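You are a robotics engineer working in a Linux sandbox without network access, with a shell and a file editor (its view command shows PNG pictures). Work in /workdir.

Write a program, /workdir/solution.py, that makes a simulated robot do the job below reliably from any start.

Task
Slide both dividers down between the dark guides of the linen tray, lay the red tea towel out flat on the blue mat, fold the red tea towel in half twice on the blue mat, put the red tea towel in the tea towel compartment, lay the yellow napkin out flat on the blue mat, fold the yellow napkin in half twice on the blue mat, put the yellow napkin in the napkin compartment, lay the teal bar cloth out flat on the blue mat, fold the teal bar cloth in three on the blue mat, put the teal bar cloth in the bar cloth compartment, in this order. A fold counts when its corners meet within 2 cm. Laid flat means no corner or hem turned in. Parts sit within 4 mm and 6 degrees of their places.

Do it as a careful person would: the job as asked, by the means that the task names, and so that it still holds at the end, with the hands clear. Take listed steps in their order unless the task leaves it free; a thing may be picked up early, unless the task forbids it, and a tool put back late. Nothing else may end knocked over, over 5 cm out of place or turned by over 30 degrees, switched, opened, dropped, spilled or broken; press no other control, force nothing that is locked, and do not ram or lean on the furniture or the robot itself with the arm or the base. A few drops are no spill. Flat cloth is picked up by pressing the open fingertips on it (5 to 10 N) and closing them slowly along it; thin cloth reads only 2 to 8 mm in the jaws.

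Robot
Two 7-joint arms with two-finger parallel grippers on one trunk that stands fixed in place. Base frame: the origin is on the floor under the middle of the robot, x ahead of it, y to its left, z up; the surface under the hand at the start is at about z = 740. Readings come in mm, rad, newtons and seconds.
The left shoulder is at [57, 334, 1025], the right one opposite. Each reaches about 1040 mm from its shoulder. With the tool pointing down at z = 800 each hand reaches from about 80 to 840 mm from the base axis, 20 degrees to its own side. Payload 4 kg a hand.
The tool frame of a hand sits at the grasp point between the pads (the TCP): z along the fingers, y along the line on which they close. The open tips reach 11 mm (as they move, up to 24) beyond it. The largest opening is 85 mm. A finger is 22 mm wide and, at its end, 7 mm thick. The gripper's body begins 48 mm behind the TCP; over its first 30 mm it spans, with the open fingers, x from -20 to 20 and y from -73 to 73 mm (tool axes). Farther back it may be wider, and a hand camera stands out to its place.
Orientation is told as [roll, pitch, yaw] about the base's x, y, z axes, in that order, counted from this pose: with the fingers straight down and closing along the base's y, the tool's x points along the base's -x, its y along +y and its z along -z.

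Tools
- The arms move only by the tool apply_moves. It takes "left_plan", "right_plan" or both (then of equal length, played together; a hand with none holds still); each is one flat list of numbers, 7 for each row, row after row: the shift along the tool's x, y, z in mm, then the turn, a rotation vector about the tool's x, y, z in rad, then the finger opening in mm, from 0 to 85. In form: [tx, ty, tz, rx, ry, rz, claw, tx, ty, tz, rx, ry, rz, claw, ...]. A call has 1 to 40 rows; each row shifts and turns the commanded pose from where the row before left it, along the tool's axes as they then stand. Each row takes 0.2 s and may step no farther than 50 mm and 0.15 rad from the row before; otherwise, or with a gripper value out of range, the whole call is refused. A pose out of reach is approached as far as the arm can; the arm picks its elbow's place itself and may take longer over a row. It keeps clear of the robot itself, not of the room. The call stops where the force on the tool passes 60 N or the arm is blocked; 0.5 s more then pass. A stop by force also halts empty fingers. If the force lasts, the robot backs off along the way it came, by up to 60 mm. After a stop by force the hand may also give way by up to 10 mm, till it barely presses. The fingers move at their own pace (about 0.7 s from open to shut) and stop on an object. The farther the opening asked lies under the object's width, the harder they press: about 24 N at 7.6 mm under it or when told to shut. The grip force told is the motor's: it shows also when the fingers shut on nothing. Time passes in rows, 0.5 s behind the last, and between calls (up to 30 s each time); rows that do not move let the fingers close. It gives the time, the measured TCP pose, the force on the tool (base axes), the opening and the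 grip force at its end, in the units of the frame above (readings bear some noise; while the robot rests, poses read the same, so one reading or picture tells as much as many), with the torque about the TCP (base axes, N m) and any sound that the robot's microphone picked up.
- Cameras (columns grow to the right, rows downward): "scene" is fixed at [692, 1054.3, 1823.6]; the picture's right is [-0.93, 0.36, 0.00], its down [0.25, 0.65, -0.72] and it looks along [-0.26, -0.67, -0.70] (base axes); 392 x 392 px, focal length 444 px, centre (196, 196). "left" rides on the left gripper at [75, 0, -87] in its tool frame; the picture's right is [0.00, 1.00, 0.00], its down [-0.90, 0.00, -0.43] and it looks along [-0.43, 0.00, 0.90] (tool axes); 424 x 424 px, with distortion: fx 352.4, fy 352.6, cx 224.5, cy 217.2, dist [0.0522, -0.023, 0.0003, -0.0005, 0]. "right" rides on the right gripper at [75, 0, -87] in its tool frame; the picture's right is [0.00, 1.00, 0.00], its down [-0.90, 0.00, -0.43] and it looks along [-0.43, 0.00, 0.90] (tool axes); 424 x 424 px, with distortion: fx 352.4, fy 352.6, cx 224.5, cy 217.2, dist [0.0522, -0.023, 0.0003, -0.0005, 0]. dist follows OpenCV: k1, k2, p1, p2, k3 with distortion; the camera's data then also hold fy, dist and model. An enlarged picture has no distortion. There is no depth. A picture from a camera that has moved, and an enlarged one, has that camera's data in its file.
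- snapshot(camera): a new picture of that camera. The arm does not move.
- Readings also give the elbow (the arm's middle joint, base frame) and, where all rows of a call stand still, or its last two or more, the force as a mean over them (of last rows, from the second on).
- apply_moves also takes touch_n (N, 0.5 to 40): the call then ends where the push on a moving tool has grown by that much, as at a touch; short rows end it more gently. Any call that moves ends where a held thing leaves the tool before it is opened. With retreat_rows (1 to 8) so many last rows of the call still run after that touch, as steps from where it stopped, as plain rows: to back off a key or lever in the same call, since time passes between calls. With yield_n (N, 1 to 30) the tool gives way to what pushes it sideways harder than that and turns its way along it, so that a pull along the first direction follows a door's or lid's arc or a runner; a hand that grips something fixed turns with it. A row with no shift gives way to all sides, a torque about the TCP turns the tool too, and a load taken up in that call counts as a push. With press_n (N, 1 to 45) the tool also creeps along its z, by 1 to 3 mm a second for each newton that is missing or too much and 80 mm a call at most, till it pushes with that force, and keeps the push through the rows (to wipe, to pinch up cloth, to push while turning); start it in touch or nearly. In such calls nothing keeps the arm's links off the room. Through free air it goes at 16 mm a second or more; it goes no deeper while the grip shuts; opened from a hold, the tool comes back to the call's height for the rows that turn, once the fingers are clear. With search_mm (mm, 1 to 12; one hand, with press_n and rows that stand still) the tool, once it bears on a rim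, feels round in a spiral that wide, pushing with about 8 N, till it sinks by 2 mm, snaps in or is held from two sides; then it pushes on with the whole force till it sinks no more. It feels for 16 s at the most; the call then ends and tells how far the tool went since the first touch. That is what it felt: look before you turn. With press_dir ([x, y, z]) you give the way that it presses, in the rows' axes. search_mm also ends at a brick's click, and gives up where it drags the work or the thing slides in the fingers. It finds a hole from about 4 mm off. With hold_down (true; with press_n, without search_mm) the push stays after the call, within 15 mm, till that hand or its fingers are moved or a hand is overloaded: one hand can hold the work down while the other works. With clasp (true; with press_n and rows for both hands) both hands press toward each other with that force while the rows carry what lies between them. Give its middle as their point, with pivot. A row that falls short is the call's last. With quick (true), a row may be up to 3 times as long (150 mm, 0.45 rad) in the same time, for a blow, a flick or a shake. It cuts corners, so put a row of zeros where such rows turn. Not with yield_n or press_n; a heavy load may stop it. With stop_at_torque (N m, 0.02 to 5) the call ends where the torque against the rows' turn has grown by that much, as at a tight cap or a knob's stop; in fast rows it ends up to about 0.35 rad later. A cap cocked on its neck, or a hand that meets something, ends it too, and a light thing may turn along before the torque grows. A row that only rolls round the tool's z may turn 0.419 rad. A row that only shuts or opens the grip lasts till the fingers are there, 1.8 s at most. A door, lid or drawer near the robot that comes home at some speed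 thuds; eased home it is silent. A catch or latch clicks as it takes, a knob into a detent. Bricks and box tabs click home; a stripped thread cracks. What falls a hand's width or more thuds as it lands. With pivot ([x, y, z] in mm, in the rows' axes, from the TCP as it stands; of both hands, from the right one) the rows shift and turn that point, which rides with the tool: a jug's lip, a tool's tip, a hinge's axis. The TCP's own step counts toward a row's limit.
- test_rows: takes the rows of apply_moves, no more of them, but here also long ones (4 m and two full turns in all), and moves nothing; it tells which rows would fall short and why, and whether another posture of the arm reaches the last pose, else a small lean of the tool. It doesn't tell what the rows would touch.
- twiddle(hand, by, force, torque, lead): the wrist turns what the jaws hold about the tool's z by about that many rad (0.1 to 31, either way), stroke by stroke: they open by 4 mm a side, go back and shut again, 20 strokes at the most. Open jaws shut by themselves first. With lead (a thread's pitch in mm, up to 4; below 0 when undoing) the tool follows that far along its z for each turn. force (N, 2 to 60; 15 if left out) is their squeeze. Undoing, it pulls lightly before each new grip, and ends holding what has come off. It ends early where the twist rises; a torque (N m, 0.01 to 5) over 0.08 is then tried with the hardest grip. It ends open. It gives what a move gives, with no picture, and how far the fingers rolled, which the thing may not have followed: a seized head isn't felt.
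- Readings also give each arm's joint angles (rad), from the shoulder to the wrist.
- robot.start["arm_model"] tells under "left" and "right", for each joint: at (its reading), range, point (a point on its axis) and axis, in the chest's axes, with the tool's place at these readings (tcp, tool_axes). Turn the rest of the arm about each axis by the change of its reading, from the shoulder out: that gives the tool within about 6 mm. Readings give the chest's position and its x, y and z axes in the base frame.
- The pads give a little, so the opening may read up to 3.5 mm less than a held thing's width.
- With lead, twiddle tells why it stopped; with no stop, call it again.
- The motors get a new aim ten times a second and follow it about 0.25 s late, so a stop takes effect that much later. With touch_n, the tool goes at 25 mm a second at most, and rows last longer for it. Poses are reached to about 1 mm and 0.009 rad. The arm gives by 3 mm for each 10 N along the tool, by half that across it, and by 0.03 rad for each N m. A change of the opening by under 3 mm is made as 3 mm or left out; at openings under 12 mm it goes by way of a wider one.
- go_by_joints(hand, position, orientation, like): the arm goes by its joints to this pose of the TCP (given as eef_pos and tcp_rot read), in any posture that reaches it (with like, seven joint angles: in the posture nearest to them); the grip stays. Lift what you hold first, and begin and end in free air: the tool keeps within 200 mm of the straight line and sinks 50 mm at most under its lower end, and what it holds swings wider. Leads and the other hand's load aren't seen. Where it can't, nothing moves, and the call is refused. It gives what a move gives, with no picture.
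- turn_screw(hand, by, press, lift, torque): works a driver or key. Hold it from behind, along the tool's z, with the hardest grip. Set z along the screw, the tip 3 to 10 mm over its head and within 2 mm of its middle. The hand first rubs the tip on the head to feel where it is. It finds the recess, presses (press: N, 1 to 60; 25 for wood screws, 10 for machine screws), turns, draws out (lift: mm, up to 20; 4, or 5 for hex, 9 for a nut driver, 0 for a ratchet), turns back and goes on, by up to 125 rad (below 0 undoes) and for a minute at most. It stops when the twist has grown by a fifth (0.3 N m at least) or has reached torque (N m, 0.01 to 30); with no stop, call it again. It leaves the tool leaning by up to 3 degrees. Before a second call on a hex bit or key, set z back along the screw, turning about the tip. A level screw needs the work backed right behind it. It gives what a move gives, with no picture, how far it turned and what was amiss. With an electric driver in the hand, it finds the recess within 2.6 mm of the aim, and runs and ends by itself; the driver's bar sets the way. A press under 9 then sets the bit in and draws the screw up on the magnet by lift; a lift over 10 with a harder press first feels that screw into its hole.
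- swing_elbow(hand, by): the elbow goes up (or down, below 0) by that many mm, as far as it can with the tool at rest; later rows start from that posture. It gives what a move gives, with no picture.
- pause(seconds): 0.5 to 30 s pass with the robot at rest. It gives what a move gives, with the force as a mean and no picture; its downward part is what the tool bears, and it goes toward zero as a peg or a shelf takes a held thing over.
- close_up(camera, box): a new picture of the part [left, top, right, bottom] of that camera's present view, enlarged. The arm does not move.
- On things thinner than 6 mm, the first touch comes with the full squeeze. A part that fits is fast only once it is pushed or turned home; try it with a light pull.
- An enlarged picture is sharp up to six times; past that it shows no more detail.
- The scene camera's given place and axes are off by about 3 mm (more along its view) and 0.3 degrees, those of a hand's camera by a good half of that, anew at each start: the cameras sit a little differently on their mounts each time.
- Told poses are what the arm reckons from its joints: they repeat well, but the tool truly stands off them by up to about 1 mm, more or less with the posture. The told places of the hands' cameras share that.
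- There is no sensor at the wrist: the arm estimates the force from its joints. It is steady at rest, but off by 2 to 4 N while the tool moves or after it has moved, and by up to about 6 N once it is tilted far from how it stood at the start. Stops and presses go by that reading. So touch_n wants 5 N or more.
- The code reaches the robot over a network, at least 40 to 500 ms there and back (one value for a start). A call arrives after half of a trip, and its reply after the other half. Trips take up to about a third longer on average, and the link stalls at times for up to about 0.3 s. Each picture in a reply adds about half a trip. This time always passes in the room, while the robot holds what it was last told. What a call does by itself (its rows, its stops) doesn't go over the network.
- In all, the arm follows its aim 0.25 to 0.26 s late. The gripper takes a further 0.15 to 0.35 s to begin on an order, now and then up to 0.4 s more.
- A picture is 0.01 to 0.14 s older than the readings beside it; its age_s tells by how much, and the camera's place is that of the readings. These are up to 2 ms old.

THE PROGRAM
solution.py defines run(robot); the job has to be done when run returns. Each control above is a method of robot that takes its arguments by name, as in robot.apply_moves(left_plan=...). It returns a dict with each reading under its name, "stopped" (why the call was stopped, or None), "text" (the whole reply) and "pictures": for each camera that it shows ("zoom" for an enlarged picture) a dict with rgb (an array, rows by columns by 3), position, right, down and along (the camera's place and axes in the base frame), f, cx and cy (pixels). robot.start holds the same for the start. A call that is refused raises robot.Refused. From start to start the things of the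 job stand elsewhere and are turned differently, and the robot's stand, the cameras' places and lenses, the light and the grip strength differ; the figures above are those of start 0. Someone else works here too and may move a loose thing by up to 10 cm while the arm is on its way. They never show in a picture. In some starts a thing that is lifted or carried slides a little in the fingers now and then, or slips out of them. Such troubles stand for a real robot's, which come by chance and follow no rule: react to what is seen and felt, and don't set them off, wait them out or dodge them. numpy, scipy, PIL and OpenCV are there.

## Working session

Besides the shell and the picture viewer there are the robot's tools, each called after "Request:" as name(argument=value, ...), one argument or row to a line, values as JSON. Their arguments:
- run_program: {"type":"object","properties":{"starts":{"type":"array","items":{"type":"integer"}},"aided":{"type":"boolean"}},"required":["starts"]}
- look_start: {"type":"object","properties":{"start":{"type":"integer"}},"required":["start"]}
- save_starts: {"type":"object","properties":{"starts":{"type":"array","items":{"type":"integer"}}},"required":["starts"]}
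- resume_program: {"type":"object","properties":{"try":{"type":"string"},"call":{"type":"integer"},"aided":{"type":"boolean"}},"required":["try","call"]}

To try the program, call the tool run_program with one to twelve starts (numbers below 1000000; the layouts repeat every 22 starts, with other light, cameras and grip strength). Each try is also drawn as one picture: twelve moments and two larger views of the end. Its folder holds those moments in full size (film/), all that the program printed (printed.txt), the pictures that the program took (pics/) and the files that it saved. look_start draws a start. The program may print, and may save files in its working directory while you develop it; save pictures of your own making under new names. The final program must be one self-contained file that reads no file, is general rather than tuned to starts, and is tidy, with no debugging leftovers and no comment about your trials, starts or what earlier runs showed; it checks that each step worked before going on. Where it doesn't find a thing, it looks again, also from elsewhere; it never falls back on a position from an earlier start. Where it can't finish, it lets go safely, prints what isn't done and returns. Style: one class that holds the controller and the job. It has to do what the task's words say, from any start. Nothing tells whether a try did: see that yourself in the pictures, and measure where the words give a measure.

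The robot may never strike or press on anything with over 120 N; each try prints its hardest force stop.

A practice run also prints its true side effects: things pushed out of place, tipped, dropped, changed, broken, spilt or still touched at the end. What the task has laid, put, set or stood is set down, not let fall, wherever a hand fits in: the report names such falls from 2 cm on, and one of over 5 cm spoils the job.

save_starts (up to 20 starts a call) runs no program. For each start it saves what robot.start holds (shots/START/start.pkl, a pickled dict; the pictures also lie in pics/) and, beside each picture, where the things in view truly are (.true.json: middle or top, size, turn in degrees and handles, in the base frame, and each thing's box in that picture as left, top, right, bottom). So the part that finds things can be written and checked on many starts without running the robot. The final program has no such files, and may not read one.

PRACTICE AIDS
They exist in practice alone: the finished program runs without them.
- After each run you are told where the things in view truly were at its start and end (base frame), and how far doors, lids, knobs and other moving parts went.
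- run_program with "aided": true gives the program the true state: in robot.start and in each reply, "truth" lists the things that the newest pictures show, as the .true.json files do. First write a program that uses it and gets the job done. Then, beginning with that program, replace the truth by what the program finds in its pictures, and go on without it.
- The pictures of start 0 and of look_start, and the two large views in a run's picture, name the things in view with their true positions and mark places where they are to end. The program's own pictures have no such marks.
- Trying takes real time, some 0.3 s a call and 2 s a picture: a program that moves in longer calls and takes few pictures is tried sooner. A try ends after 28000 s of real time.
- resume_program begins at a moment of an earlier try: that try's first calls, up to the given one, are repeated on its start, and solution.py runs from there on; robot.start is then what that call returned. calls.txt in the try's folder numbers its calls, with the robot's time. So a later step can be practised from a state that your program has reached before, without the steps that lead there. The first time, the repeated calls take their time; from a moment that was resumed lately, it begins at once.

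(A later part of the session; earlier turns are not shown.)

```bash
cd /workdir/dev; cat > carr.py <<'E'
import glob, re, sys, numpy as np
def P(l): return np.array(eval(re.search(r'\[\[.*?\]\]', l).group()), float)
for f in sorted(glob.glob('/workdir/runs/07[457]_*/log.txt')):
    s1 = s2 = None; mid = {}; done = False
    for l in open(f):
        if re.search(r'RES stage (red|yellow) 1', l): s1 = P(l); s2 = None
        elif re.search(r'RES stage (red|yellow) 2', l): s2 = P(l); mid = {}; done = False
        elif s2 is not None and 'PK' in l and '[[' in l:
            for t in ('raised', 'pinned', 'held', 'carry end', 'carry in'):
                if t in l: mid[t] = P(l)
        elif 'RES held right' in l: w = l.split()[-2:]
        elif re.search(r'RES put (red|yellow)', l) and s2 is not None and not done:
            done = True; q = P(l)
            # layers: right end stays (bottom two), left end goes on top; the far hem of fold 1 lies on top of the near one
            order = np.argsort(s1[:, 1]); 
            lo = sorted(order[:2], key=lambda k: s1[k, 2]); hi = sorted(order[2:], key=lambda k: -s1[k, 2]); L = lo + hi
            def rel(A): return ' '.join('%3d,%3d' % tuple((A[k] - A[L[0]])[:2]) for k in L[1:])
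            sp = lambda A: np.linalg.norm(A[:, None, :2] - A[None, :, :2], axis=2).max()
            print(f[14:17], f.split('start')[1][:3], l.split('put ')[1][0], '| mat', rel(s2), '| held', rel(mid['held']) if 'held' in mid else '', '| end', rel(mid['carry end']) if 'carry end' in mid else '', '| tray', rel(q), 'z', q[L, 2].astype(int) - 748, '%d>%d' % (sp(s2), sp(q)), *w)
E
python3 carr.py
```

```text
074 121 y | mat  -3, -7  -6,  5  -5,  6 | held  | end   3,-11  18,  2   4,  2 | tray   4,-13  16, -7   6, -4 z [3 1 5 5] 13>17 3.0 39.5
074 123 y | mat  -1,  3   7, -3  -2, 10 | held  | end  14, 15 -10, 15 -14, 30 | tray  -1, 17  -1, 10  -5, 27 z [ 3  5 29 28] 15>27 2.9 44.0
074 124 r | mat  -4, -5  -1,-11  -2, -7 | held  | end   2,  4   5, -1   6,  6 | tray   5, -8   8,-13   7, -7 z [1 3 5 7] 11>15 3.4 34.6
074 127 y | mat  -1,  4  -1,  3   0, -8 | held  | end   7, -9  17,  5   5,-19 | tray   5,-10  18, -6   6,-20 z [1 2 5 1] 12>20 2.8 36.8
074 131 y | mat   1,  5   4, -4  -8,  0 | held  | end  -9,  6  -3,  5  -9,  9 | tray  -9,  9  12,  0   7,  6 z [1 1 6 6] 12>22 2.7 28.5
074 131 y | mat  -2,  3   1, -8  -3,  3 | held  | end  -6, 14  -2,  0  -7, 13 | tray   0,  1   2, -4  -5,  9 z [1 2 2 7] 11>14 2.7 28.6
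075 132 r | mat  -2,  3  -5, -8  -8, -1 | held   0,  3  -4, -9  -6, -2 | end -10, 14 -28, 11 -29, 16 | tray -15, 12 -19, -1 -21,  4 z [9 1 2 5] 11>21 3.5 41.1
075 133 y | mat   1,  2   0,  1   3,  7 | held   3,  0   0,  2   7, 10 | end   1,  1   0,  1   9,  7 | tray  -6, 13   4, -1  10,  7 z [1 2 2 5] 7>17 3.7 21.6
075 135 y | mat  -7,  4  -4,  1  -7, 14 | held  -2,  2   5, -3  13,  8 | end  -9, -4  -3,-15   5, -5 | tray  -2,-10   5,-19  15,-14 z [1 3 2 5] 15>20 2.9 26.4
075 137 y | mat  -1, -1  -9, 12  -8, -1 | held  -7, -3 -19, 14 -13, -1 | end   8, -7  -3, 10   1, -3 | tray  13,-13   4,  7  11,-11 z [1 1 3 2] 15>21 2.7 37.3
075 138 r | mat   0,  5  10, -5  -4,  8 | held  -2,  5   8,  0  -4,  9 | end  -1,  3   8,  5  -3,  8 | tray  -1,  5  11,  1  -4, 17 z [1 3 6 4] 19>21 5.3 21.0
075 139 y | mat  -7,  7 -10, 23 -12,  6 | held  -1,  5   2, 23   5, -3 | end  -9, 20  -6, 40  -5, 14 | tray  -2,  7   1, 34   3,  6 z [1 1 6 3] 25>34 2.8 36.4
075 140 r | mat  -3, -2  -7, -2  -8,  6 | held   2, -1  -3,  1  -4,  8 | end   4,  8  -5, 15  -3, 20 | tray   0,  2   0, -9   0,  1 z [ 2  3  7 11] 10>11 4.0 35.0
075 141 y | mat  -2, -4   6, -6  -8,  0 | held   0, -2  18, -4  10, -1 | end   6, -6  21, -7  14, -3 | tray   6,-10  23,-14  18,-10 z [1 3 2 4] 15>26 2.8 42.5
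077 157 y | mat  -8,  6 -13, 12 -12, -6 | held   2,  3   4, 27  -1, -6 | end   6,  6  12, 24   3, -6 | tray   5,  2  11, 19   3,-10 z [ 1  2 13  2] 18>30 3.1 28.2
077 158 r | mat  -3,  0  -1,  6 -13, 16 | held  -2,  4   1, 12 -13, 22 | end  -2,  9   1, 17 -10, 29 | tray  -1,  1  -4, 13 -19, 26 z [1 3 4 5] 20>32 3.5 44.5
077 159 y | mat   0,  0  15,  8  -8,  9 | held   1,  0  16, 13  12,  9 | end   1,  1  17, 12  12, 10 | tray   1, -1  18, 10  15,  4 z [1 3 3 3] 23>20 2.7 35.6
077 162 y | mat   5,  7  -6, 12  -5, 11 | held  10, 10 -11, 13   1, 11 | end   8, 11 -13, 16  -3, 15 | tray   9, 10  -7, 15   6,  7 z [1 1 7 5] 13>16 2.9 40.2
077 162 y | mat  -6,  8 -12,  3  -9, 11 | held  -5,  8  -8,  4   7,  3 | end   4,-11   0,-14  14,-13 | tray   5,-13   2,-17  16,-19 z [ 3  1  4 16] 14>24 2.9 39.6
077 166 y | mat   1,  6  -5,  9  -5,  9 | held   0,  8  -4,  8   7,  8 | end  -5,  7 -22, 19 -12, 19 | tray  -4,  9 -13, 16  -3, 15 z [1 1 1 6] 10>20 3.2 25.7
```

```bash
cd /workdir; ls; wc -l dev/p*.py dev/job.py; cat dev/build.sh; cat solution.py; cat dev/p1_head.py
```

```text
dev
pics
runs
shots
solution.py
start0
   462 dev/p1_head.py
   320 dev/p2_core.py
   337 dev/p3_tray.py
   434 dev/p4_cloth.py
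   180 dev/p5_fold.py
   148 dev/p6_flow.py
    13 dev/peeks.py
    22 dev/puts.py
    26 dev/puts2.py
    12 dev/puts3.py
  1881 dev/job.py
  3835 total
#!/bin/bash
cd /workdir/dev && cat p[0-9]_*.py > job.py && python3 -c "import job"
import sys; sys.path.insert(0, '/workdir/dev')
from dbg import *
def run(robot):
    n = start_number(); c = Debug(robot); flow_hooks(c, 2650, peeks=('at tip', 'down', 'end'))
    meet = c.corners_meet
    c.corners_meet = lambda colour, quad, leeway: meet(colour, quad, 1.5 if c.on_mat(quad.mean(0)) else leeway)
    def go():
        c.set_up()
        for slot in SLOTS: c.fit_divider(slot)
        save_state(c)
        try:
            for colour in (('red', 'yellow', 'teal') if n % 12 in (0, 2, 5, 7, 9) else ('yellow', 'teal', 'red')):
                c.do_cloth(colour); c.log('RES done', colour)
        except TimeUp: c.log('RES time up')
    guarded(c, go)
"""Fit the dividers into the linen tray, then spread, fold and put away three cloths.

Lengths are in mm and angles in rad, in the base frame.  A pose is the vector
[x, y, z, yaw, lean_x, lean_y]: the place of the shut fingertips, the turn about the vertical
(not wrapped, as the wrist cannot pass its stop) and the way in which the wrist leans over.
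"""
import itertools

import cv2
import numpy as np
from scipy import ndimage, optimize
from scipy.spatial.transform import Rotation

HANDS = ("left", "right")
SIDE = {"left": 1, "right": -1}
OTHER = {"left": "right", "right": "left"}
SHOULDER = {"left": np.array([58., 334., 1025.]), "right": np.array([58., -334., 1025.])}
UPPER_ARM, FOREARM, HAND = 421.0, 314.0, 334.0
REACH = (270.0, 715.0)      # shoulder to wrist, with a margin
TIP = 24.5                  # shut fingertips beyond the TCP
CAMERA = np.array([75., 0., -87. - TIP])    # from the fingertips, along the tool's axes
DOWN = np.diag([-1., 1., -1.])
AHEAD, LEFTWARD = np.eye(2)
OUTWARD = 1.5 * np.pi       # yaw (times SIDE) with the camera on the hand's own side
# Balls that cover a hand: x, y, z from the fingertips along the tool's axes, and the radius.
HAND_BALLS = np.array([[0, 24, -10, 14], [0, -24, -10, 14], [0, 36, -50, 20], [0, -36, -50, 20], [0, 40, -85, 28],
                       [0, -40, -85, 28], [0, 0, -120, 55], [62, 0, -130, 35], [40, 20, -190, 38], [40, -20, -190, 38],
                       [0, 0, -190, 52], [0, 0, -255, 50], [0, 0, -HAND, 55]], float)
# Places on the fingers, opened by 38 mm, that must pass a hanging corner freely.
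JAWS = np.array([(x, way * y, z) for way in (1, -1) for x in (-11, 3) for y, z in ((19, 0), (26, 0), (19, -18), (19, -36), (36, -50))], float)
NEAR_TIP = np.array(list(itertools.product((-3, 0, 3), (-3, 0, 3), (3, 8))), float)
ARM_RADII = np.r_[HAND_BALLS[:, 3], [55.] * 4]

MAT_SIZE = np.array([360., 480.])
MAT_TINT = np.array([-0.27, 0.245])
TRAY = np.array([493., 296., 48.])
INSIDE = np.array([477., 280.])
DIVIDER = np.array([277., 6., 40.])
SLOTS = (60.5, -120.5)      # along the tray, from its middle
# Height of the middle, pitch and roll of a divider that rests on the tray's floor, on a rim, or on the guides.
LIES = [(height + 20 * ends, 0.16 * way, roll) for height, roll in ((28, 0), (11, np.pi / 2))
        for ends, way in ((0, 0), (0.7, 1), (0.7, -1), (1, 1), (1, -1), (2, 0))]
INSET = 50.0                # from a folded cloth's open side to where its end is held
PATIENCE = 5600.0           # s from the start, after which no cloth is begun anew
# Crinkles may shorten the side of a flat cloth by so much.  A compartment is a stretch along the tray.
# A cloth is due when that share of the patience is spent.
CLOTHS = {
    "red": dict(name="red tea towel", size=(412., 273.), thickness=2., crinkle=10., leaves=4, compartment=(63.5, 238.5), due=0.3),
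    "yellow": dict(name="yellow napkin", size=(275., 275.), thickness=2., crinkle=12., leaves=4, compartment=(-117.5, 57.5), due=0.62),
    "teal": dict(name="teal bar cloth", size=(247., 247.), thickness=5., crinkle=13., leaves=3, compartment=(-238.5, -123.5), due=0.85),
}


class Stuck(Exception):
    """A step could not be done."""


# ---------------------------------------------------------------------- geometry

def unit(v):
    v = np.asarray(v, float)
    return v / max(np.linalg.norm(v), 1e-9)


def cross(a, b):
    return a[..., 0] * b[..., 1] - a[..., 1] * b[..., 0]


def normal(v):
    return np.array([-v[1], v[0]])


def heading(angle):
    return np.array([np.cos(angle), np.sin(angle)])


def bearing(v):
    return np.arctan2(v[1], v[0])


def wrapped(angle, period=2 * np.pi):
    return (angle + period / 2) % period - period / 2


def depth_in(polygon, point):
    """How far a point lies inside a polygon; below zero outside it."""
    return cv2.pointPolygonTest(polygon.astype(np.float32), tuple(map(float, point)), True)


def pose_at(xy, z, yaw, lean=(0., 0.)):
    return np.array([xy[0], xy[1], z, yaw, lean[0], lean[1]], float)


def spun(vectors, angle):
    """Vectors turned about the vertical."""
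    return Rotation.from_rotvec([0, 0, angle]).apply(vectors)


def tilted(pose, angle):
    """A pose turned about the y axis through its fingertips, with its top forward."""
    turn = Rotation.from_rotvec([0, angle, 0]) * Rotation.from_rotvec([-pose[5], pose[4], 0])
    up, (_, _, z, w) = turn.apply([0, 0, 1]), turn.as_quat()
    return pose_at(pose, pose[2], pose[3] + 2 * np.arctan(z / w), unit(up[:2]) * np.arccos(min(up[2], 1)))


def at_height(pose, z):
    return pose_at(pose, z, pose[3], pose[4:])


def shifted(pose, by):
    return pose + np.r_[by, np.zeros(6 - len(by))]


def axes_of(pose):
    c, s = np.cos(pose[3]), np.sin(pose[3])
    return cv2.Rodrigues(np.array([-pose[5], pose[4], 0.]))[0] @ np.array([[-c, -s, 0], [-s, c, 0], [0, 0, -1.]])


def wrist_of(hand, pose):
    """The wrist's place as seen from the shoulder."""
    return pose[:3] - HAND * axes_of(pose)[:, 2] - SHOULDER[hand]


def wrist_room(hand, pose):
    """How far the hand may still turn before the last joint meets its stop."""
    turn = SIDE[hand] * (pose[3] - bearing(wrist_of(hand, pose)))
    return min(turn, 2 * np.pi - turn)


def yaws_across(hand, xy, across):
    """The yaws at which a hand's fingers close along a direction, the one with most room first."""
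    middle = bearing(np.asarray(xy) - SHOULDER[hand][:2]) + SIDE[hand] * np.pi
    best = middle + wrapped(bearing(across) - np.pi / 2 - middle, np.pi)
    return best, best - np.copysign(np.pi, best - middle)


def arm_of(hand, pose):
    """The middles of the balls that cover an arm, and by how many mm the pose overtaxes it."""
    axes = axes_of(pose)
    balls = pose[:3] + HAND_BALLS[:, :3] @ axes.T
    span = np.linalg.norm(balls[-1] - SHOULDER[hand])
    toward = (balls[-1] - SHOULDER[hand]) / span
    along = min((span ** 2 + UPPER_ARM ** 2 - FOREARM ** 2) / (2 * span), UPPER_ARM)
    elbow = SHOULDER[hand] + along * toward + np.sqrt(UPPER_ARM ** 2 - along ** 2) * unit([0, 0, 1] - toward[2] * toward)
    bend = np.arccos(np.clip(unit(balls[-1] - elbow) @ axes[:, 2], -1, 1))
    forearm = balls[-1] + np.outer([0.25, 0.5, 0.75, 1], elbow - balls[-1])
    return np.vstack([balls, forearm]), [REACH[0] - span, span - REACH[1], 200 * (bend - 1.92)]


def gap_between(first, second):
    return (np.linalg.norm(first[:, None] - second, axis=2) - ARM_RADII[:, None] - ARM_RADII).min()


def faults(poses, gap=12.0):
    """By how many mm poses are out of reach, or bring the two arms too close together."""
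    arms = [arm_of(hand, pose) for hand, pose in poses.items()]
    excess = [value for _, strains in arms for value in strains]
    if len(arms) == 2:
        excess.append(gap - gap_between(arms[0][0], arms[1][0]))
    return np.maximum(excess, 0)


def tip_rise(opening):
    """How far the fingertips draw back as they open."""
    return 57 * (1 - np.sqrt(1 - (opening / 114 - 0.1) ** 2))


def eased(poses, rocking=1.0):
    """The poses, leaning as little as frees them of faults, and the cost of it (inf if nothing does).

    `rocking` weighs a lean that lifts one fingertip above the other."""
    def leaning(x):
        return {hand: pose + np.r_[0, 0, 0, 0, a * heading(pose[3]) + b / rocking * normal(heading(pose[3]))]
                for (hand, pose), (a, b) in zip(poses.items(), x.reshape(-1, 2))}

    x = np.zeros(2 * len(poses))
    if faults(poses).max() > 0:
        x = optimize.least_squares(lambda x: np.r_[x, faults(leaning(x)) / 2], x, max_nfev=25, xtol=1e-3, ftol=1e-3).x
    leant = leaning(x)
    room = min(wrist_room(hand, pose) for hand, pose in leant.items())
    if faults(leant).max() > 4 or room < 0.05 or np.abs(x).max() > (0.42 if rocking > 10 else 0.9):
        return leant, np.inf
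    return leant, x @ x + max(0, 0.4 - room)


def eased_way(stations):
    """Ease each (poses, rocking) of a way; gives the poses and the summed cost."""
    way, total = [], 0.0
    for poses, rocking in stations:
        poses, cost = eased(poses, rocking)
        way.append(poses)
        total += cost * (4 if rocking > 10 else 1)
        if total == np.inf:
            break
    return way, total


def best_way(drafts, tries=4):
    """Of drafts (stations, price), the eased way that costs least, and its cost."""
    rough = [price + sum(faults(poses).sum() for poses, _ in stations[::2] + stations[-1:]) / 400 for stations, price in drafts]
    best = None, np.inf
    for index in np.argsort(rough):
        stations, price = drafts[index]
        if tries and price < best[1] - 0.05 and min(wrist_room(h, p) for poses, _ in stations for h, p in poses.items()) > 0:
            way, cost = eased_way(stations)
            best = min(best, (way, cost + price), key=lambda option: option[1])
            tries -= 1
    return best


# ---------------------------------------------------------------------- pictures

def project(pic, points):
    """Pixels of points in the base frame."""
    d = np.asarray(points, float) - pic["position"]
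    depth = np.maximum(d @ pic["along"], 1.0)
    x, y = d @ pic["right"] / depth, d @ pic["down"] / depth
    if "dist" in pic:
        k1, k2, p1, p2, k3 = pic["dist"]
        r2 = np.minimum(x * x + y * y, 1.5)
        gain = 1 + r2 * (k1 + r2 * (k2 + r2 * k3))
        x, y = x * gain + 2 * p1 * x * y + p2 * (r2 + 2 * x * x), y * gain + p1 * (r2 + 2 * y * y) + 2 * p2 * x * y
    return np.stack([pic["cx"] + pic["f"] * x, pic["cy"] + pic.get("fy", pic["f"]) * y], -1)


def sample(pic, xy, z):
    """Tint and brightness at a 2-D array of places on a level, and where these are in view."""
    pixels = project(pic, np.dstack([xy, np.broadcast_to(z, xy.shape[:2])])).astype(np.float32) - 0.5
    seen = cv2.remap(pic["clear"], pixels, None, cv2.INTER_NEAREST) > 0
    return cv2.remap(pic["tint"], pixels, None, cv2.INTER_LINEAR), seen


def grid(middle, half, step=1.0):
    spans = [m + np.arange(-h, h, step) for m, h in zip(middle, np.broadcast_to(half, 2))]
    return np.dstack(np.meshgrid(*spans, indexing="ij"))


def logs_of(rgb):
    """Log red/green, log blue/green and log brightness."""
    level = np.log(cv2.GaussianBlur(rgb.astype(np.float32), (0, 0), 0.7) + 4)
    return np.dstack([level[..., [0, 2]] - level[..., 1:2], level[..., 1]])


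def grey_of(rgb):
    """What a camera makes of the table's grey, judged by the table and the mat."""
    logs = logs_of(rgb)
    lit, grey = logs[logs[..., 2] > np.log(35), :2], np.array([0.07, -0.06])
    for spread in (0.13, 0.06, 0.04):
        near = np.concatenate([t[np.abs(t - grey).max(1) < spread] for t in (lit, lit - MAT_TINT)])
        if len(near) > 500:
            grey = np.median(near, 0)
    return grey


def tint_of(rgb, grey=None):
    return logs_of(rgb) - np.r_[grey_of(rgb) if grey is None else grey, 0].astype(np.float32)


def colour_masks(tint, colour):
    """Where a colour may be, and where it surely is."""
    red, blue = tint[..., 0], tint[..., 1]
    if colour == "blue":
        near = np.abs(tint[..., :2] - MAT_TINT).max(-1)
        return near < 0.12, near < 0.05
    if colour == "bamboo":
        maybe = (blue < -0.22) & (red < -0.85 * blue) & (red > -0.33 * blue)
        return maybe, maybe & (blue > -0.7)
    if colour == "teal":
        return (red < -0.2) & (blue < 0.02 - 0.25 * red) & (blue > -0.2), (red < -0.45) & (np.abs(blue) < 0.15)
    if colour == "yellow":
        return (blue < -0.2) & (red > 0.02) & (red < -0.75 * blue), (blue < -0.8) & (red < -0.4 * blue) & (red > 0)
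    maybe = (blue > -0.16 - 0.15 * red) & (blue < -0.045 + 0.35 * np.maximum(red - 0.03, 0)) & (red > -0.02)
    return maybe, (red > 0.6) & (blue > -0.25)


def unlike_bamboo(tint, colour):
    """Where a cloth may be that lies on bamboo or on the mat, with its pale parts and its sheen."""
    red, blue, light = np.moveaxis(tint, 2, 0)
    if colour == "red":
        return (blue > -0.125 - 0.1 * np.maximum(red - 0.3, 0)) & (red > -0.12) & ((light > np.median(light) - 0.4) | (red > 0.5))
    return (blue < -0.3) & (red < 0.08 - 0.26 * blue) if colour == "yellow" else red < -0.13


def distance_to(mask):
    return cv2.distanceTransform((~mask).astype(np.uint8), cv2.DIST_L2, 5)


def main_part(mask, votes):
    """The joined part of a mask that holds most of the votes, with its holes filled."""
    labels, count = ndimage.label(mask)
    return ndimage.binary_fill_holes(labels == 1 + np.bincount(labels[votes], minlength=count + 2)[1:].argmax())


def patch_of(pic, colour, places, z):
    """The main patch of a colour on a grid of places (None without one), and the grid's seen part."""
    tint, seen = sample(pic, places, z)
    maybe, sure = colour_masks(tint, colour)
    step = np.linalg.norm(places[1, 0] - places[0, 0])
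    kernel = np.ones((3, 3), np.uint8)
    sure &= seen
    maybe &= seen & (distance_to(sure) * step < 24)
    maybe = cv2.morphologyEx(cv2.morphologyEx(maybe.astype(np.uint8), cv2.MORPH_OPEN, kernel), cv2.MORPH_CLOSE, kernel)
    patch = main_part(maybe, sure)
    return (patch if (patch & sure).sum() * step ** 2 > 300 else None), seen


def outline_of(mask, places):
    """A patch's outline, anticlockwise, at steps of 1 mm."""
    contour = max(cv2.findContours(mask.astype(np.uint8), cv2.RETR_EXTERNAL, cv2.CHAIN_APPROX_NONE)[0], key=len)[:, 0]
    points = ndimage.gaussian_filter1d(places[contour[:, 1], contour[:, 0]], 1.0, axis=0, mode="wrap")
    if cross(points, np.roll(points, -1, 0)).sum() < 0:
        points = points[::-1]
    points = np.vstack([points, points[:1]])
    run = np.r_[0, np.cumsum(np.linalg.norm(np.diff(points, axis=0), axis=1))]
    steps = np.arange(0, run[-1], 1.0)
    return np.c_[np.interp(steps, run, points[:, 0]), np.interp(steps, run, points[:, 1])]


def lifted(pic, xy, z, height):
    """The place at another height on the line of sight to a place."""
    eye = pic["position"]
    return eye[:2] + (xy - eye[:2]) * (eye[2] - height) / (eye[2] - z)


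def quad_of(outline):
    """The four corners, anticlockwise, of the straight-sided figure that fits an outline, and the worst misfit."""
    quad = cv2.boxPoints(cv2.minAreaRect(outline.astype(np.float32))).astype(float)
    if cross(quad[1] - quad[0], quad[2] - quad[1]) < 0:
        quad = quad[::-1]
    for _ in range(2):
        sides = np.roll(quad, -1, 0) - quad
        off = np.array([cross(unit(side), outline - start) for start, side in zip(quad, sides)])
        lines = []
        for k in range(4):
            points = outline[np.abs(off).argmin(0) == k]
            if len(points) < 10:
                return quad, np.inf
            lines.append(cv2.fitLine(points.astype(np.float32), cv2.DIST_L1, 0, 0.01, 0.01).ravel().astype(float))
        quad = np.array([a[2:] + a[:2] * cross(b[2:] - a[2:], b[:2]) / cross(a[:2], b[:2])
                         for a, b in zip(np.roll(lines, 1, 0), lines)])
    return quad, np.abs(off).min(0).max()


def excess_of(outline, size):
    """By how much the sides of the rectangle round an outline differ from a size."""
    return np.abs(np.sort(cv2.minAreaRect(outline.astype(np.float32))[1]) - np.sort(size)).max()


def disc(width):
    return cv2.getStructuringElement(cv2.MORPH_ELLIPSE, (width, width))


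def grooves_in(tint):
    """The dark lines and gaps under the edges of leaves.  The red light hardly shows the towel's checks."""
    light = cv2.GaussianBlur(tint[..., 0] + tint[..., 2], (0, 0), 1.0)
    return np.any([cv2.morphologyEx(light, cv2.MORPH_BLACKHAT, disc(width)) > depth for width, depth in ((9, 0.06), (41, 0.38))], 0)


def leaf_corners(pic, colour, tip, axes, z):
    """The corners that show of a stack of leaves, along the `axes` that lead inward from its tip.

    The grooves under the edges part the cloth into cells.  A corner is the tip of a cell that is no sliver."""
    step = 0.3
    places = grid((22, 22), 42, step)
    tint, seen = sample(pic, tip + places @ axes, z)
    patch = ndimage.binary_opening(seen & unlike_bamboo(tint, colour), disc(5))
    if not patch.any():
        return []
    patch &= main_part(ndimage.binary_dilation(patch, disc(13)), patch)
    cloth = cv2.fillConvexPoly(np.zeros(seen.shape, np.uint8), cv2.convexHull(cv2.findNonZero(patch.astype(np.uint8))), 1) > 0
    dark = grooves_in(tint) & cloth
    depth = step * distance_to(dark | ~cloth)
    cores, count = ndimage.label(depth > 4)

    def foremost(part, turn=0.0):
        return places[part][np.argmin(places[part] @ heading(np.pi / 4 + turn))]

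    corners = [foremost(cloth, turn) + 1 for turn in (-0.3, 0, 0.3)]
    for core in range(1, count + 1):
        gaps = np.linalg.norm(places - foremost(cores == core), axis=2)
        near = foremost(main_part((depth > 1.6) & (gaps < 9), gaps < 1))
        if np.linalg.norm(near - foremost(cores == core)) < 6 and near.max() < 52:
            # A raised corner lies over the near end of the gap under it.
            way = near - 1.6 + np.arange(0, 9, step)[:, None] * unit(axes @ (pic["position"][:2] - tip))
            gap = ndimage.map_coordinates(dark, ((way[6:-1] - places[0, 0]) / step).T, order=0)
            corners.append(way[6 + np.argmin(np.r_[gap, False])])
    return corners


def meeting_point(eyes, sights):
    """The place nearest to lines of sight, and by how much the worst of them misses it."""
    across = [np.eye(3) - np.outer(unit(sight), unit(sight)) for sight in sights]
    point = np.linalg.solve(np.sum(across, 0), np.sum([a @ eye for a, eye in zip(across, eyes)], 0))
    return point, max(np.linalg.norm(a @ (point - eye)) for a, eye in zip(across, eyes))


def hems_at(tip, eyes, sights):
    """The directions of a hanging corner's two hems that best fit its edges in the views, and the misfit."""
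    turns = np.array(list(itertools.product(np.arange(0, np.pi, 0.08), np.arange(-0.7, 0.71, 0.14), np.arange(-0.7, 0.71, 0.1))))
    hems = Rotation.from_euler("ZXY", turns).as_matrix() @ np.array([[1, -1], [0, 0], [1, 1]]) / np.sqrt(2)
    misfit = 0.05 * (turns[:, 1:] ** 2).sum(1)
    for eye, sight in zip(eyes, sights):
        right = unit(np.cross(tip - eye, [0, 0, 1]))
        up = np.cross(right, unit(tip - eye))
        edges = np.array([unit(edge) - unit(sight[0]) for edge in sight[1:]])
        misfit += ((np.sort(np.arctan2(right @ hems, up @ hems)) - np.sort(np.arctan2(edges @ right, edges @ up))) ** 2).sum(1)
    return hems[misfit.argmin()].T, misfit.min()


# A box is the vector [x, y, z, yaw, pitch, roll].  A view is a camera's place, a level, and the
# points on that level behind the outline of what the camera sees of bamboo.

def box_axes(box):
    return Rotation.from_euler("ZYX", box[3:]).as_matrix()


def box_corners(box, size):
    return box[:3] + np.array(list(itertools.product((-0.5, 0.5), repeat=3))) * size @ box_axes(box).T


def footprint(box, size):
    return cv2.convexHull(box_corners(box, size)[:, :2].astype(np.float32))[:, 0].astype(float)


def off_box(views, box, size):
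    """How far each point of the views lies outside a box's outline."""
    corners, distances = box_corners(box, size), []
    for eye, z, points in views:
        shadow = eye[:2] + (corners[:, :2] - eye[:2]) * (eye[2] - z) / (eye[2] - corners[:, 2:])
        hull = shadow[cv2.convexHull(shadow.astype(np.float32), returnPoints=False)[:, 0]]
        out = -normal((np.roll(hull, -1, 0) - hull).T)
        out /= np.linalg.norm(out, axis=0)
        distances.append((points @ out - (hull * out.T).sum(1)).max(1))
    return np.concatenate(distances)


def fit_box(views, box, size, free, scales):
    """The box that fits the views best when its `free` entries may change, with ever less regard for strays."""
    box, units = box.copy(), np.array([1, 1, 1, 0.007, 0.007, 0.05])[free]

    def misfit(x):
        trial = box.copy()
        trial[free] += x * units
        return np.r_[off_box(views, trial, size), 0.05 * x]

    for scale in scales:
        box[free] += units * optimize.least_squares(misfit, np.zeros(len(free)), loss="arctan", f_scale=scale, max_nfev=15, ftol=1e-4).x
    return box


def view_of(pic, mask, seen, places, z):
    contours = cv2.findContours(mask.astype(np.uint8), cv2.RETR_EXTERNAL, cv2.CHAIN_APPROX_NONE)[0]
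    columns, rows = np.vstack([np.zeros((0, 1, 2), int), *contours])[::3, 0].T
    inside = ndimage.binary_erosion(seen, iterations=4)[rows, columns]
    return pic["position"], z, places[rows[inside], columns[inside]]


def without(views, dropped):
    parts = np.split(dropped, np.cumsum([len(points) for _, _, points in views])[:-1])
    return [(eye, z, points[~part]) for (eye, z, points), part in zip(views, parts)]
```

```bash
cd /workdir; cat dev/p3_tray.py
```

```text
    # ------------------------------------------------------------------ the tray and its dividers

    def tray_patch(self, pic, places):
        """The tray's patch on a grid of places, without narrow things beside it (None without it), and the grid's seen part."""
        patch, seen = patch_of(pic, "bamboo", places, self.level + 46)
        if patch is None:
            return None, seen
        step = places[1, 0, 0] - places[0, 0, 0]
        core = patch & (distance_to(~patch & seen) * step > 66)
        near = distance_to(core) * step < 96
        return (patch & near if (patch & near).sum() * step ** 2 > 35000 else None), seen & (near | ~patch)

    def tray_in_scene(self):
        """The tray's box as the scene camera shows it."""
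        pic, places = self.picture("scene"), grid(self.tray[:2], 400, 2.0)
        patch, seen = self.tray_patch(pic, places)
        views = [view_of(pic, np.zeros_like(seen) if patch is None else patch, seen, places, self.level + 46)]
        boxes = [fit_box(views, self.tray, TRAY, [0, 1, 3], scales) for scales in ((3,), (40, 12, 4))]
        return max(boxes, key=lambda box: (np.abs(off_box(views, box, TRAY)) < 5).sum())

    def tray_has_moved(self):
        corners = box_corners(self.tray_in_scene(), TRAY)
        return all(np.abs(corners - box_corners(box, TRAY)).max() > 22 for box in (self.tray, self.tray_as_shown))

    def in_tray(self, along, height):
        return self.tray[:3] + [*along * heading(self.tray[3]), height - TRAY[2] / 2]

    def tray_at(self, middle):
        """The tray's box from a close look at a place, or None; its dark guides tell which way round it stands."""
        for _ in range(3):
            places, views, pics, covered = grid(middle, 420), [], [], []
            for shift, yaw in ((-40, -OUTWARD), (40, np.pi - OUTWARD)):
                self.travel(eased({"right": pose_at(middle + [0, shift], self.level + 400, yaw)})[0], 85)
                pics.append(self.picture("right"))
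                patch, seen = self.tray_patch(pics[-1], places)
                if patch is None:
                    return None
                views.append(view_of(pics[-1], patch, seen, places, self.level + 46))
                covered.append(places[patch])
            centre, size, turn = cv2.minAreaRect(np.vstack(covered).astype(np.float32))
            tray = np.array([*centre, self.level + 22, np.radians(turn + 90 * (size[0] < size[1])), 0, 0])
            tray = fit_box(views, tray, TRAY, [0, 1, 3], (15, 4))
            if np.linalg.norm(tray[:2] - middle) < 50 and (np.abs(off_box(views, tray, TRAY)) < 3).mean() > 0.6:
                posts = np.array([[slot + a, b] for slot in SLOTS for a in (-7, 7) for b in (-136, 136)]) @ box_axes(tray)[:2, :2].T
                light = [np.median([sample(pic, (tray[:2] + way * posts)[None], tray[2])[0][0, :, 2] for pic in pics]) for way in (1, -1)]
                return tray + [0, 0, 0, np.pi * (light[0] > light[1]), 0, 0]
            middle = tray[:2]
        return None

    def find_tray(self):
        for middle in self.sightings(lambda pic, places: self.tray_patch(pic, places)[0]):
            self.tray = self.tray_at(middle)
            if self.tray is not None:
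                self.tray_as_shown = self.tray_in_scene()
                return
        raise Stuck("the linen tray is not to be seen")

    def strips_in(self, pic, places):
        """The long patches of bamboo outside the tray on a grid of places, and the grid's seen part."""
        tint, seen = sample(pic, places, self.level + 24)
        step = places[1, 0, 0] - places[0, 0, 0]
        off_tray = off_box([(pic["position"], self.level + 24, places.reshape(-1, 2))], self.tray, TRAY).reshape(seen.shape)
        seen &= off_tray > 4 + 4 * step
        yellow = colour_masks(tint, "yellow")[1] & seen & (tint[..., 2] > np.log(60))
        seen &= distance_to(ndimage.binary_opening(yellow)) * step > 30
        bamboo = colour_masks(tint, "bamboo")[0]
        shaded = self.on_mat(places, -20) & (tint[..., 1] < 0.02) & (distance_to(bamboo) * step < 18)
        labels = ndimage.label((bamboo | shaded) & seen, np.ones((3, 3)))[0]
        long = [k + 1 for k, spans in enumerate(ndimage.find_objects(labels)) if max(s.stop - s.start for s in spans) * step > 60]
        return np.where(np.isin(labels, long), labels, 0), seen

    def dividers_in(self, pics, middle):
        """The boxes of the dividers that the pictures show."""
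        places, views, guesses, found = grid(middle, 280, 0.8), [], [], []
        for pic in pics:
            labels, seen = self.strips_in(pic, places)
            views.append(view_of(pic, labels > 0, seen, places, self.level + 24))
            for label in np.unique(labels)[1:]:
                centre, size, turn = cv2.minAreaRect(places[labels == label].astype(np.float32))
                yaw = np.radians(turn + 90 * (size[0] < size[1]))
                if max(size) > 200:
                    guesses += [np.array([*centre + across * normal(heading(yaw)), self.level + z, yaw, 0, roll])
                                for across in np.arange(-(min(size) // 16), min(size) // 16 + 1) * 8
                                for z, roll in ((22, 0), (21, np.pi / 2), (3, np.pi / 2), (16, 1), (16, -1))]

        def worth(box, leeway):
            off = off_box(views, box, DIVIDER)
            return (np.abs(off) < leeway).sum() - 2 * (off < -2 * leeway).sum()

        while guesses and len(found) < 2:
            guesses.sort(key=lambda box: -worth(box, 4))
            box = max((fit_box(views, box, DIVIDER, list(range(6)), (6, 1.5)) for box in guesses[:6]), key=lambda box: worth(box, 1.5))
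            if worth(box, 1.5) < 60 * len(pics):
                break
            if abs(wrapped(box[5], np.pi)) < 0.2 and abs(box[4]) < 0.05:
                upright = np.r_[box[:2], self.level + (20 if self.on_mat(box[:2]) else 24), box[3], 0, 0]
                box = fit_box(views, upright, DIVIDER, [0, 1, 3], (2,))
            slid = box + np.arange(-16, 16.1, 0.5)[:, None] * np.r_[box_axes(box)[:, 0], 0, 0, 0]
            worths = np.array([worth(box, 2) for box in slid])
            box = np.average(slid, 0, np.exp((worths - worths.max()) / 4))
            found.append(box)
            views = without(views, off_box(views, box, DIVIDER) < 3)
        return found

    def divider_in_tray(self, filled):
        """The box of a divider that lies loose in the tray, in a list that is empty without one."""
        pics = []
        for shift in (-130, 0, 130):
            self.travel(eased({"right": pose_at(self.tray[:2] + [shift, 20], self.level + 330, -OUTWARD)})[0], 85)
            pics.append(self.picture("right"))
        along = np.r_[heading(self.tray[3]), 0]
        for pic, slot in itertools.product(pics, filled):
            seated = box_corners(np.r_[self.in_tray(slot, 28), self.tray[3] + np.pi / 2, 0, 0], DIVIDER + [0, 5, 4])
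            cv2.fillConvexPoly(pic["clear"], cv2.convexHull(np.round(project(pic, seated)).astype(np.int32)), 0)

        def contrast(box, shifts):
            """How clearly a box's long edges show, for each shift along the tray."""
            corners, total = box_corners(box, DIVIDER), 0
            edges = corners[:4, None] + np.linspace(0.1, 0.9, 17)[:, None] * (corners[4:] - corners[:4])[:, None]
            points = edges[edges[:, 8, 2].argsort()] + shifts[:, None, None, None] * along
            for pic in pics:
                tints, seen = zip(*[sample(pic, points[..., :2].reshape(-1, 17, 2) + way * along[:2], points[..., 2].reshape(-1, 17)) for way in (1.3, -1.3)])
                steps = np.sort((tints[0] - tints[1])[..., 2] * np.all(seen, 0))
                clear = np.tanh(np.maximum(steps[:, 5], -steps[:, -6]).clip(0) / 0.05).reshape(-1, 4)
                total = total + clear[:, 2:].sum(1) + clear[np.arange(len(shifts)), np.linalg.norm(points[:, :2, 8] - pic["position"], axis=2).argmin(1)]
            return total

        shifts, found = np.arange(-205, 205, 1.5), []
        for (height, pitch, roll), turn in itertools.product(LIES, np.arange(-0.3, 0.31, 0.015)):
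            box = np.r_[self.in_tray(0, height), self.tray[3] + np.pi / 2 + turn, pitch, roll]
            worths = contrast(box, shifts)
            found.append((worths.max(), box + np.r_[shifts[worths.argmax()] * along, 0, 0, 0]))
        worth, box = max(found, key=lambda option: option[0])
        self.hook("loose", worth, box)
        return [box] * bool(worth > 3.2)

    def find_dividers(self, near):
        """The dividers that are not in the tray, sought first at a place if one is given."""
        def spotted(pic, places):
            labels = self.strips_in(pic, places)[0] * (np.linalg.norm(places - self.mat, axis=2) < 560)
            labels *= places[..., 0] > self.mat[0] - MAT_SIZE[0] / 2
            return main_part(labels, labels > 0) if labels.any() else None

        for middle in itertools.chain([] if near is None else [near], self.sightings(spotted)):
            for _ in range(2):
                pics = []
                for shift in (-110, 30):
                    self.travel(self.view_poses(HANDS, middle + [shift, 0], 110, 290), 85)
                    pics += [self.picture(hand) for hand in HANDS]
                found = self.dividers_in(pics, middle)
                if not found:
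                    break
                if np.linalg.norm(found[0][:2] - middle) < 90:
                    return found
                middle = found[0][:2]
        raise Stuck("a divider is not to be seen")

    @staticmethod
    def lie_of(box):
        """Whether a divider stands on its edge, and its axis that points up."""
        axes = box_axes(box)
        standing = bool(abs(axes[2, 2]) > 0.8)
        up = axes[:, 2 if standing else 1]
        return standing, up * np.sign(up[2])

    @staticmethod
    def holding(hold, centre, yaw, tilt=0.0):
        """The pose of a hand that holds a divider on edge, off its middle and leaning along it."""
        offset, lean = hold
        return pose_at(centre[:2] + offset * heading(yaw), centre[2] + 2 - offset * tilt, yaw, (lean + tilt) * heading(yaw))

    def plan_hold(self, hand, box, goal, across):
        """How a hand can take a divider from its box to a goal: (cost, hold, pose that takes it, yaw at the goal), or None."""
        standing, up = self.lie_of(box)
        options = sorted((abs(offset) / 130 + abs(lean) + 12 * tip, (offset, lean), tip)
                         for offset, lean, tip in itertools.product((0, 40, -40, 80, -80), (0, 0.2, -0.2, 0.4, -0.4), (0, 0.06, 0.12, 0.2)))
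        for (cost, hold, tip), yaw, later in itertools.product(options, yaws_across(hand, box[:2], normal(heading(box[3]))),
                                                               yaws_across(hand, goal[:2], across)):
            side = normal(heading(yaw))
            tip *= np.sign(side @ (SHOULDER[hand] - box[:3])[:2])
            take = shifted(self.holding(hold, box[:3] - 9 * (not standing) * up, yaw, up[:2] @ heading(yaw)),
                           [*22 * tip * side * standing, 0, 0, *side * (tip + np.arcsin(side @ up[:2]) * (not standing))])
            poses = [shifted(pose, [0, 0, z]) for pose in (take, self.holding(hold, goal, later)) for z in (0, 75)]
            if all(faults({hand: pose}).max() < 6 and wrist_room(hand, pose) > 0.25 for pose in poses):
                return cost, hold, take, later
        return None

    def take_divider(self, hand, box, pose):
        """Grip a divider and draw it up.  True if the hand has it."""
        standing = self.lie_of(box)[0]
        opening, width = (26, DIVIDER[1]) if standing else (56, DIVIDER[2])
        if not self.travel(eased({hand: shifted(pose, [0, 0, 110]), OTHER[hand]: self.rest_pose(OTHER[hand])})[0], opening):
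            return False
        pic, places = self.picture(hand), grid(box[:2], 150, 0.8)
        labels, seen = self.strips_in(pic, places)
        outlined = (np.abs(off_box([view_of(pic, labels > 0, seen, places, self.level + 24)], box, DIVIDER)) < 3).sum()
        if outlined < 50 and depth_in(footprint(self.tray, TRAY), box[:2]) < 0:
            return False
        self.move({hand: shifted(pose, [0, 0, 30])})
        if not self.move({hand: pose}, step=6, touch_n=7):
            if self.pose(hand)[2] > pose[2] + 9:
                return False
            self.nudge([hand], [0, 0, 3])
        self.set_fingers([hand], 0)
        if abs(self.width(hand) - width) > 5:
            self.let_go([hand], opening)
            return False
        return self.move({hand: shifted(pose, [0, 0, 45])}, eased({hand: at_height(pose, self.level + 105)})[0], step=25) and self.holds([hand])

    def bring_divider(self, hand, hold, centre, yaw):
        """Carry the held divider level to a place."""
        now = self.pose(hand)
        first = now[:3] - [*hold[0] * heading(now[3]), 0]
        return self.move(*[eased({hand: self.holding(hold, first + share * (centre - first), now[3] + share * (yaw - now[3]))})[0]
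                           for share in np.linspace(0, 1, 2 + int(abs(yaw - now[3]) / 0.5))[1:]])

    def stand_divider(self, hand, hold, spot, yaw):
        """Set the held divider down on its edge.  True if it was brought there."""
        pose = self.holding(hold, spot, yaw)
        brought = self.bring_divider(hand, hold, spot + [0, 0, 85], yaw) and self.move({hand: shifted(pose, [0, 0, 35])})
        if brought:
            self.move({hand: shifted(pose, [0, 0, -8])}, step=5, touch_n=8)
            self.set_fingers([hand], 0, 0, 0, press_n=5)
        self.let_go([hand], 30)
        return brought

    def turn_on_edge(self, giver, offset, spot):
        """Pass a divider that is held flat to the other hand, which takes it by its faces; gives that hand's hold."""
        taker = OTHER[giver]
        centre, along = spot + [0, 0, 90], np.array([1., 0.])
        yaws = {hand: yaws_across(hand, centre[:2], normal(along))[0] for hand in HANDS}
        grips = {giver: offset * heading(yaws[giver])}
        grips[taker] = grips[giver] - 70 * np.copysign(1, grips[giver] @ along) * along
        ups = {hand: np.array([0, SIDE[hand], 1]) / np.sqrt(2) for hand in HANDS}

        def at(hand, back):
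            tips = centre + [*grips[hand], 0] + back * ups[hand]
            return pose_at(tips, tips[2], yaws[hand], (0, SIDE[hand] * np.pi / 4))

        self.set_fingers([taker], 40)
        if not (self.move({giver: at(giver, -5)}) and self.move({taker: at(taker, 150)}, {taker: at(taker, 40)})
                and self.move({taker: at(taker, 2)}, step=6, touch_n=7)):
            return None
        self.set_fingers([taker], 0)
        if not self.holds([taker]):
            return None
        self.set_fingers([giver], 60)
        self.move({giver: at(giver, 150)}, {giver: self.rest_pose(giver)})
        return grips[taker] @ heading(yaws[taker]), 0.0

    def slide_in(self, hold, seat, yaw):
        """Lower the held divider between its guides, one end first.  True if it is home."""
        def at(shift, height, tilt):
            return {"right": self.holding(hold, seat + [*shift * heading(yaw), height], yaw, tilt)}

        if not (self.bring_divider("right", hold, seat + [0, 0, 85], yaw) and self.move(at(-1.5, 62, 0.07))) or self.tray_has_moved():
            return False
        for first in (-1.5, -5.5):
            self.move(at(first, 39, 0.07), step=5, touch_n=8)
            if self.pose("right")[2] < at(first, 44, 0.07)["right"][2]:
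                break
            self.move(at(first, 58, 0.07), at(first - 4, 58, 0.07))
        self.move(at(first, 39, 0.07))
        free = self.force("right")
        for shift in np.arange(first + 1.5, 9, 1.25):
            self.move(at(shift, 39, 0.07))
            if (free - self.force("right"))[:2] @ heading(yaw) > 4:
                break
        shift = (self.pose("right")[:2] - at(0, 39, 0.07)["right"][:2]) @ heading(yaw) - 2.2
        self.move(at(shift, 39, 0.07), at(shift, 24, 0), at(shift, -8, 0), step=5, touch_n=9)
        if self.holds(["right"]):
            self.set_fingers(["right"], 0, 0, 0, press_n=8)
        if self.holds(["right"]) and self.pose("right")[2] > seat[2] + 12:
            self.nudge(["right"], [0, 0, 60], step=25)
            return False
        self.let_go(["right"], 26)
        if not self.is_seated(seat, yaw):
            return False
        self.tray[:2] += np.clip(shift, -3, 3) * heading(yaw)
        return True

    def is_seated(self, seat, yaw):
        """Feel whether a divider's top edge is level with the rim near both of its ends."""
        self.unwind()
        for way in (1, -1):
            pose = self.holding((90 * way, 0), seat + [0, 0, DIVIDER[2] / 2 - 2], yaw)
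            self.travel(eased({"right": shifted(pose, [0, 0, 45])}, 20)[0], 0)
            missed = self.move(eased({"right": shifted(pose, [0, 0, -7])}, 20)[0], step=5, touch_n=8)
            height = self.pose("right")[2] - pose[2]
            self.nudge(["right"], [0, 0, 50])
            if missed or abs(height) > 4.5:
                return False
        return True

    def fit_divider(self, slot):
        """Bring a divider from wherever it is, and however it lies, between the guides of a slot."""
        spot = np.array([self.mat[0], np.clip(-60, self.mat[1] - 90, self.mat[1] + 90), self.level + 20])
        near, lost, drawn = None, False, False
        for attempt in range(16):
            self.unwind()
            if attempt % 4 == 3 or self.tray_has_moved():
                self.find_tray()
            seat, across = self.in_tray(slot, 28), heading(self.tray[3])
            loose = lost and self.divider_in_tray(SLOTS[:SLOTS.index(slot)])
            found = loose or self.find_dividers(near)
            if len(found) == 2 and not self.obstacles:
                self.obstacles = [footprint(np.r_[(found[0] + found[1])[:3] / 2, found[0][3], 0, 0], np.array([180, 100, 20]))]
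            box = min(found, key=lambda box: box[0] + 200 * (not self.lie_of(box)[0]))
            near, standing = box[:2], self.lie_of(box)[0]
            crowding = max([depth_in(rest, near) + 36 for rest in self.obstacles], default=0)
            drawn = not (standing or drawn) and box[2] < self.level + 7 and crowding > 0
            if drawn:
                aside = normal(heading(box[3]))
                self.slide(HANDS[int(near[1] < 0)], near, heading(box[3]), (crowding + 6) * aside * np.sign(aside @ (near - self.obstacles[0].mean(0))))
                continue
            errands = [("right", seat, 0)] * (standing and not loose) + [("left", spot, 1), ("right", spot, 1.1)]
            plans = [(plan[0] + price, hand, goal, *plan[1:]) for hand, goal, price in errands
                     for plan in [self.plan_hold(hand, box, goal, across)] if plan]
            if not plans:
                raise Stuck("a divider is out of reach")
            _, hand, goal, hold, pose, yaw = min(plans, key=lambda plan: plan[0])
            if not self.take_divider(hand, box, pose):
                lost = depth_in(footprint(self.tray, TRAY), near) > -60 and attempt % 3 != 0
                continue
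            if not standing:
                hold, hand = self.turn_on_edge(hand, hold[0], spot), OTHER[hand]
                yaw = yaws_across(hand, spot[:2], across)[0]
                if hold is None:
                    self.give_up_hold(HANDS)
                    near, lost = spot[:2], False
                    continue
            if goal is seat and self.slide_in(hold, seat, yaw):
                return
            lost = not (self.holds([hand]) and self.stand_divider(hand, hold, spot, yaw))
            near = None if lost else spot[:2]
        raise Stuck("a divider does not go between its guides")
```

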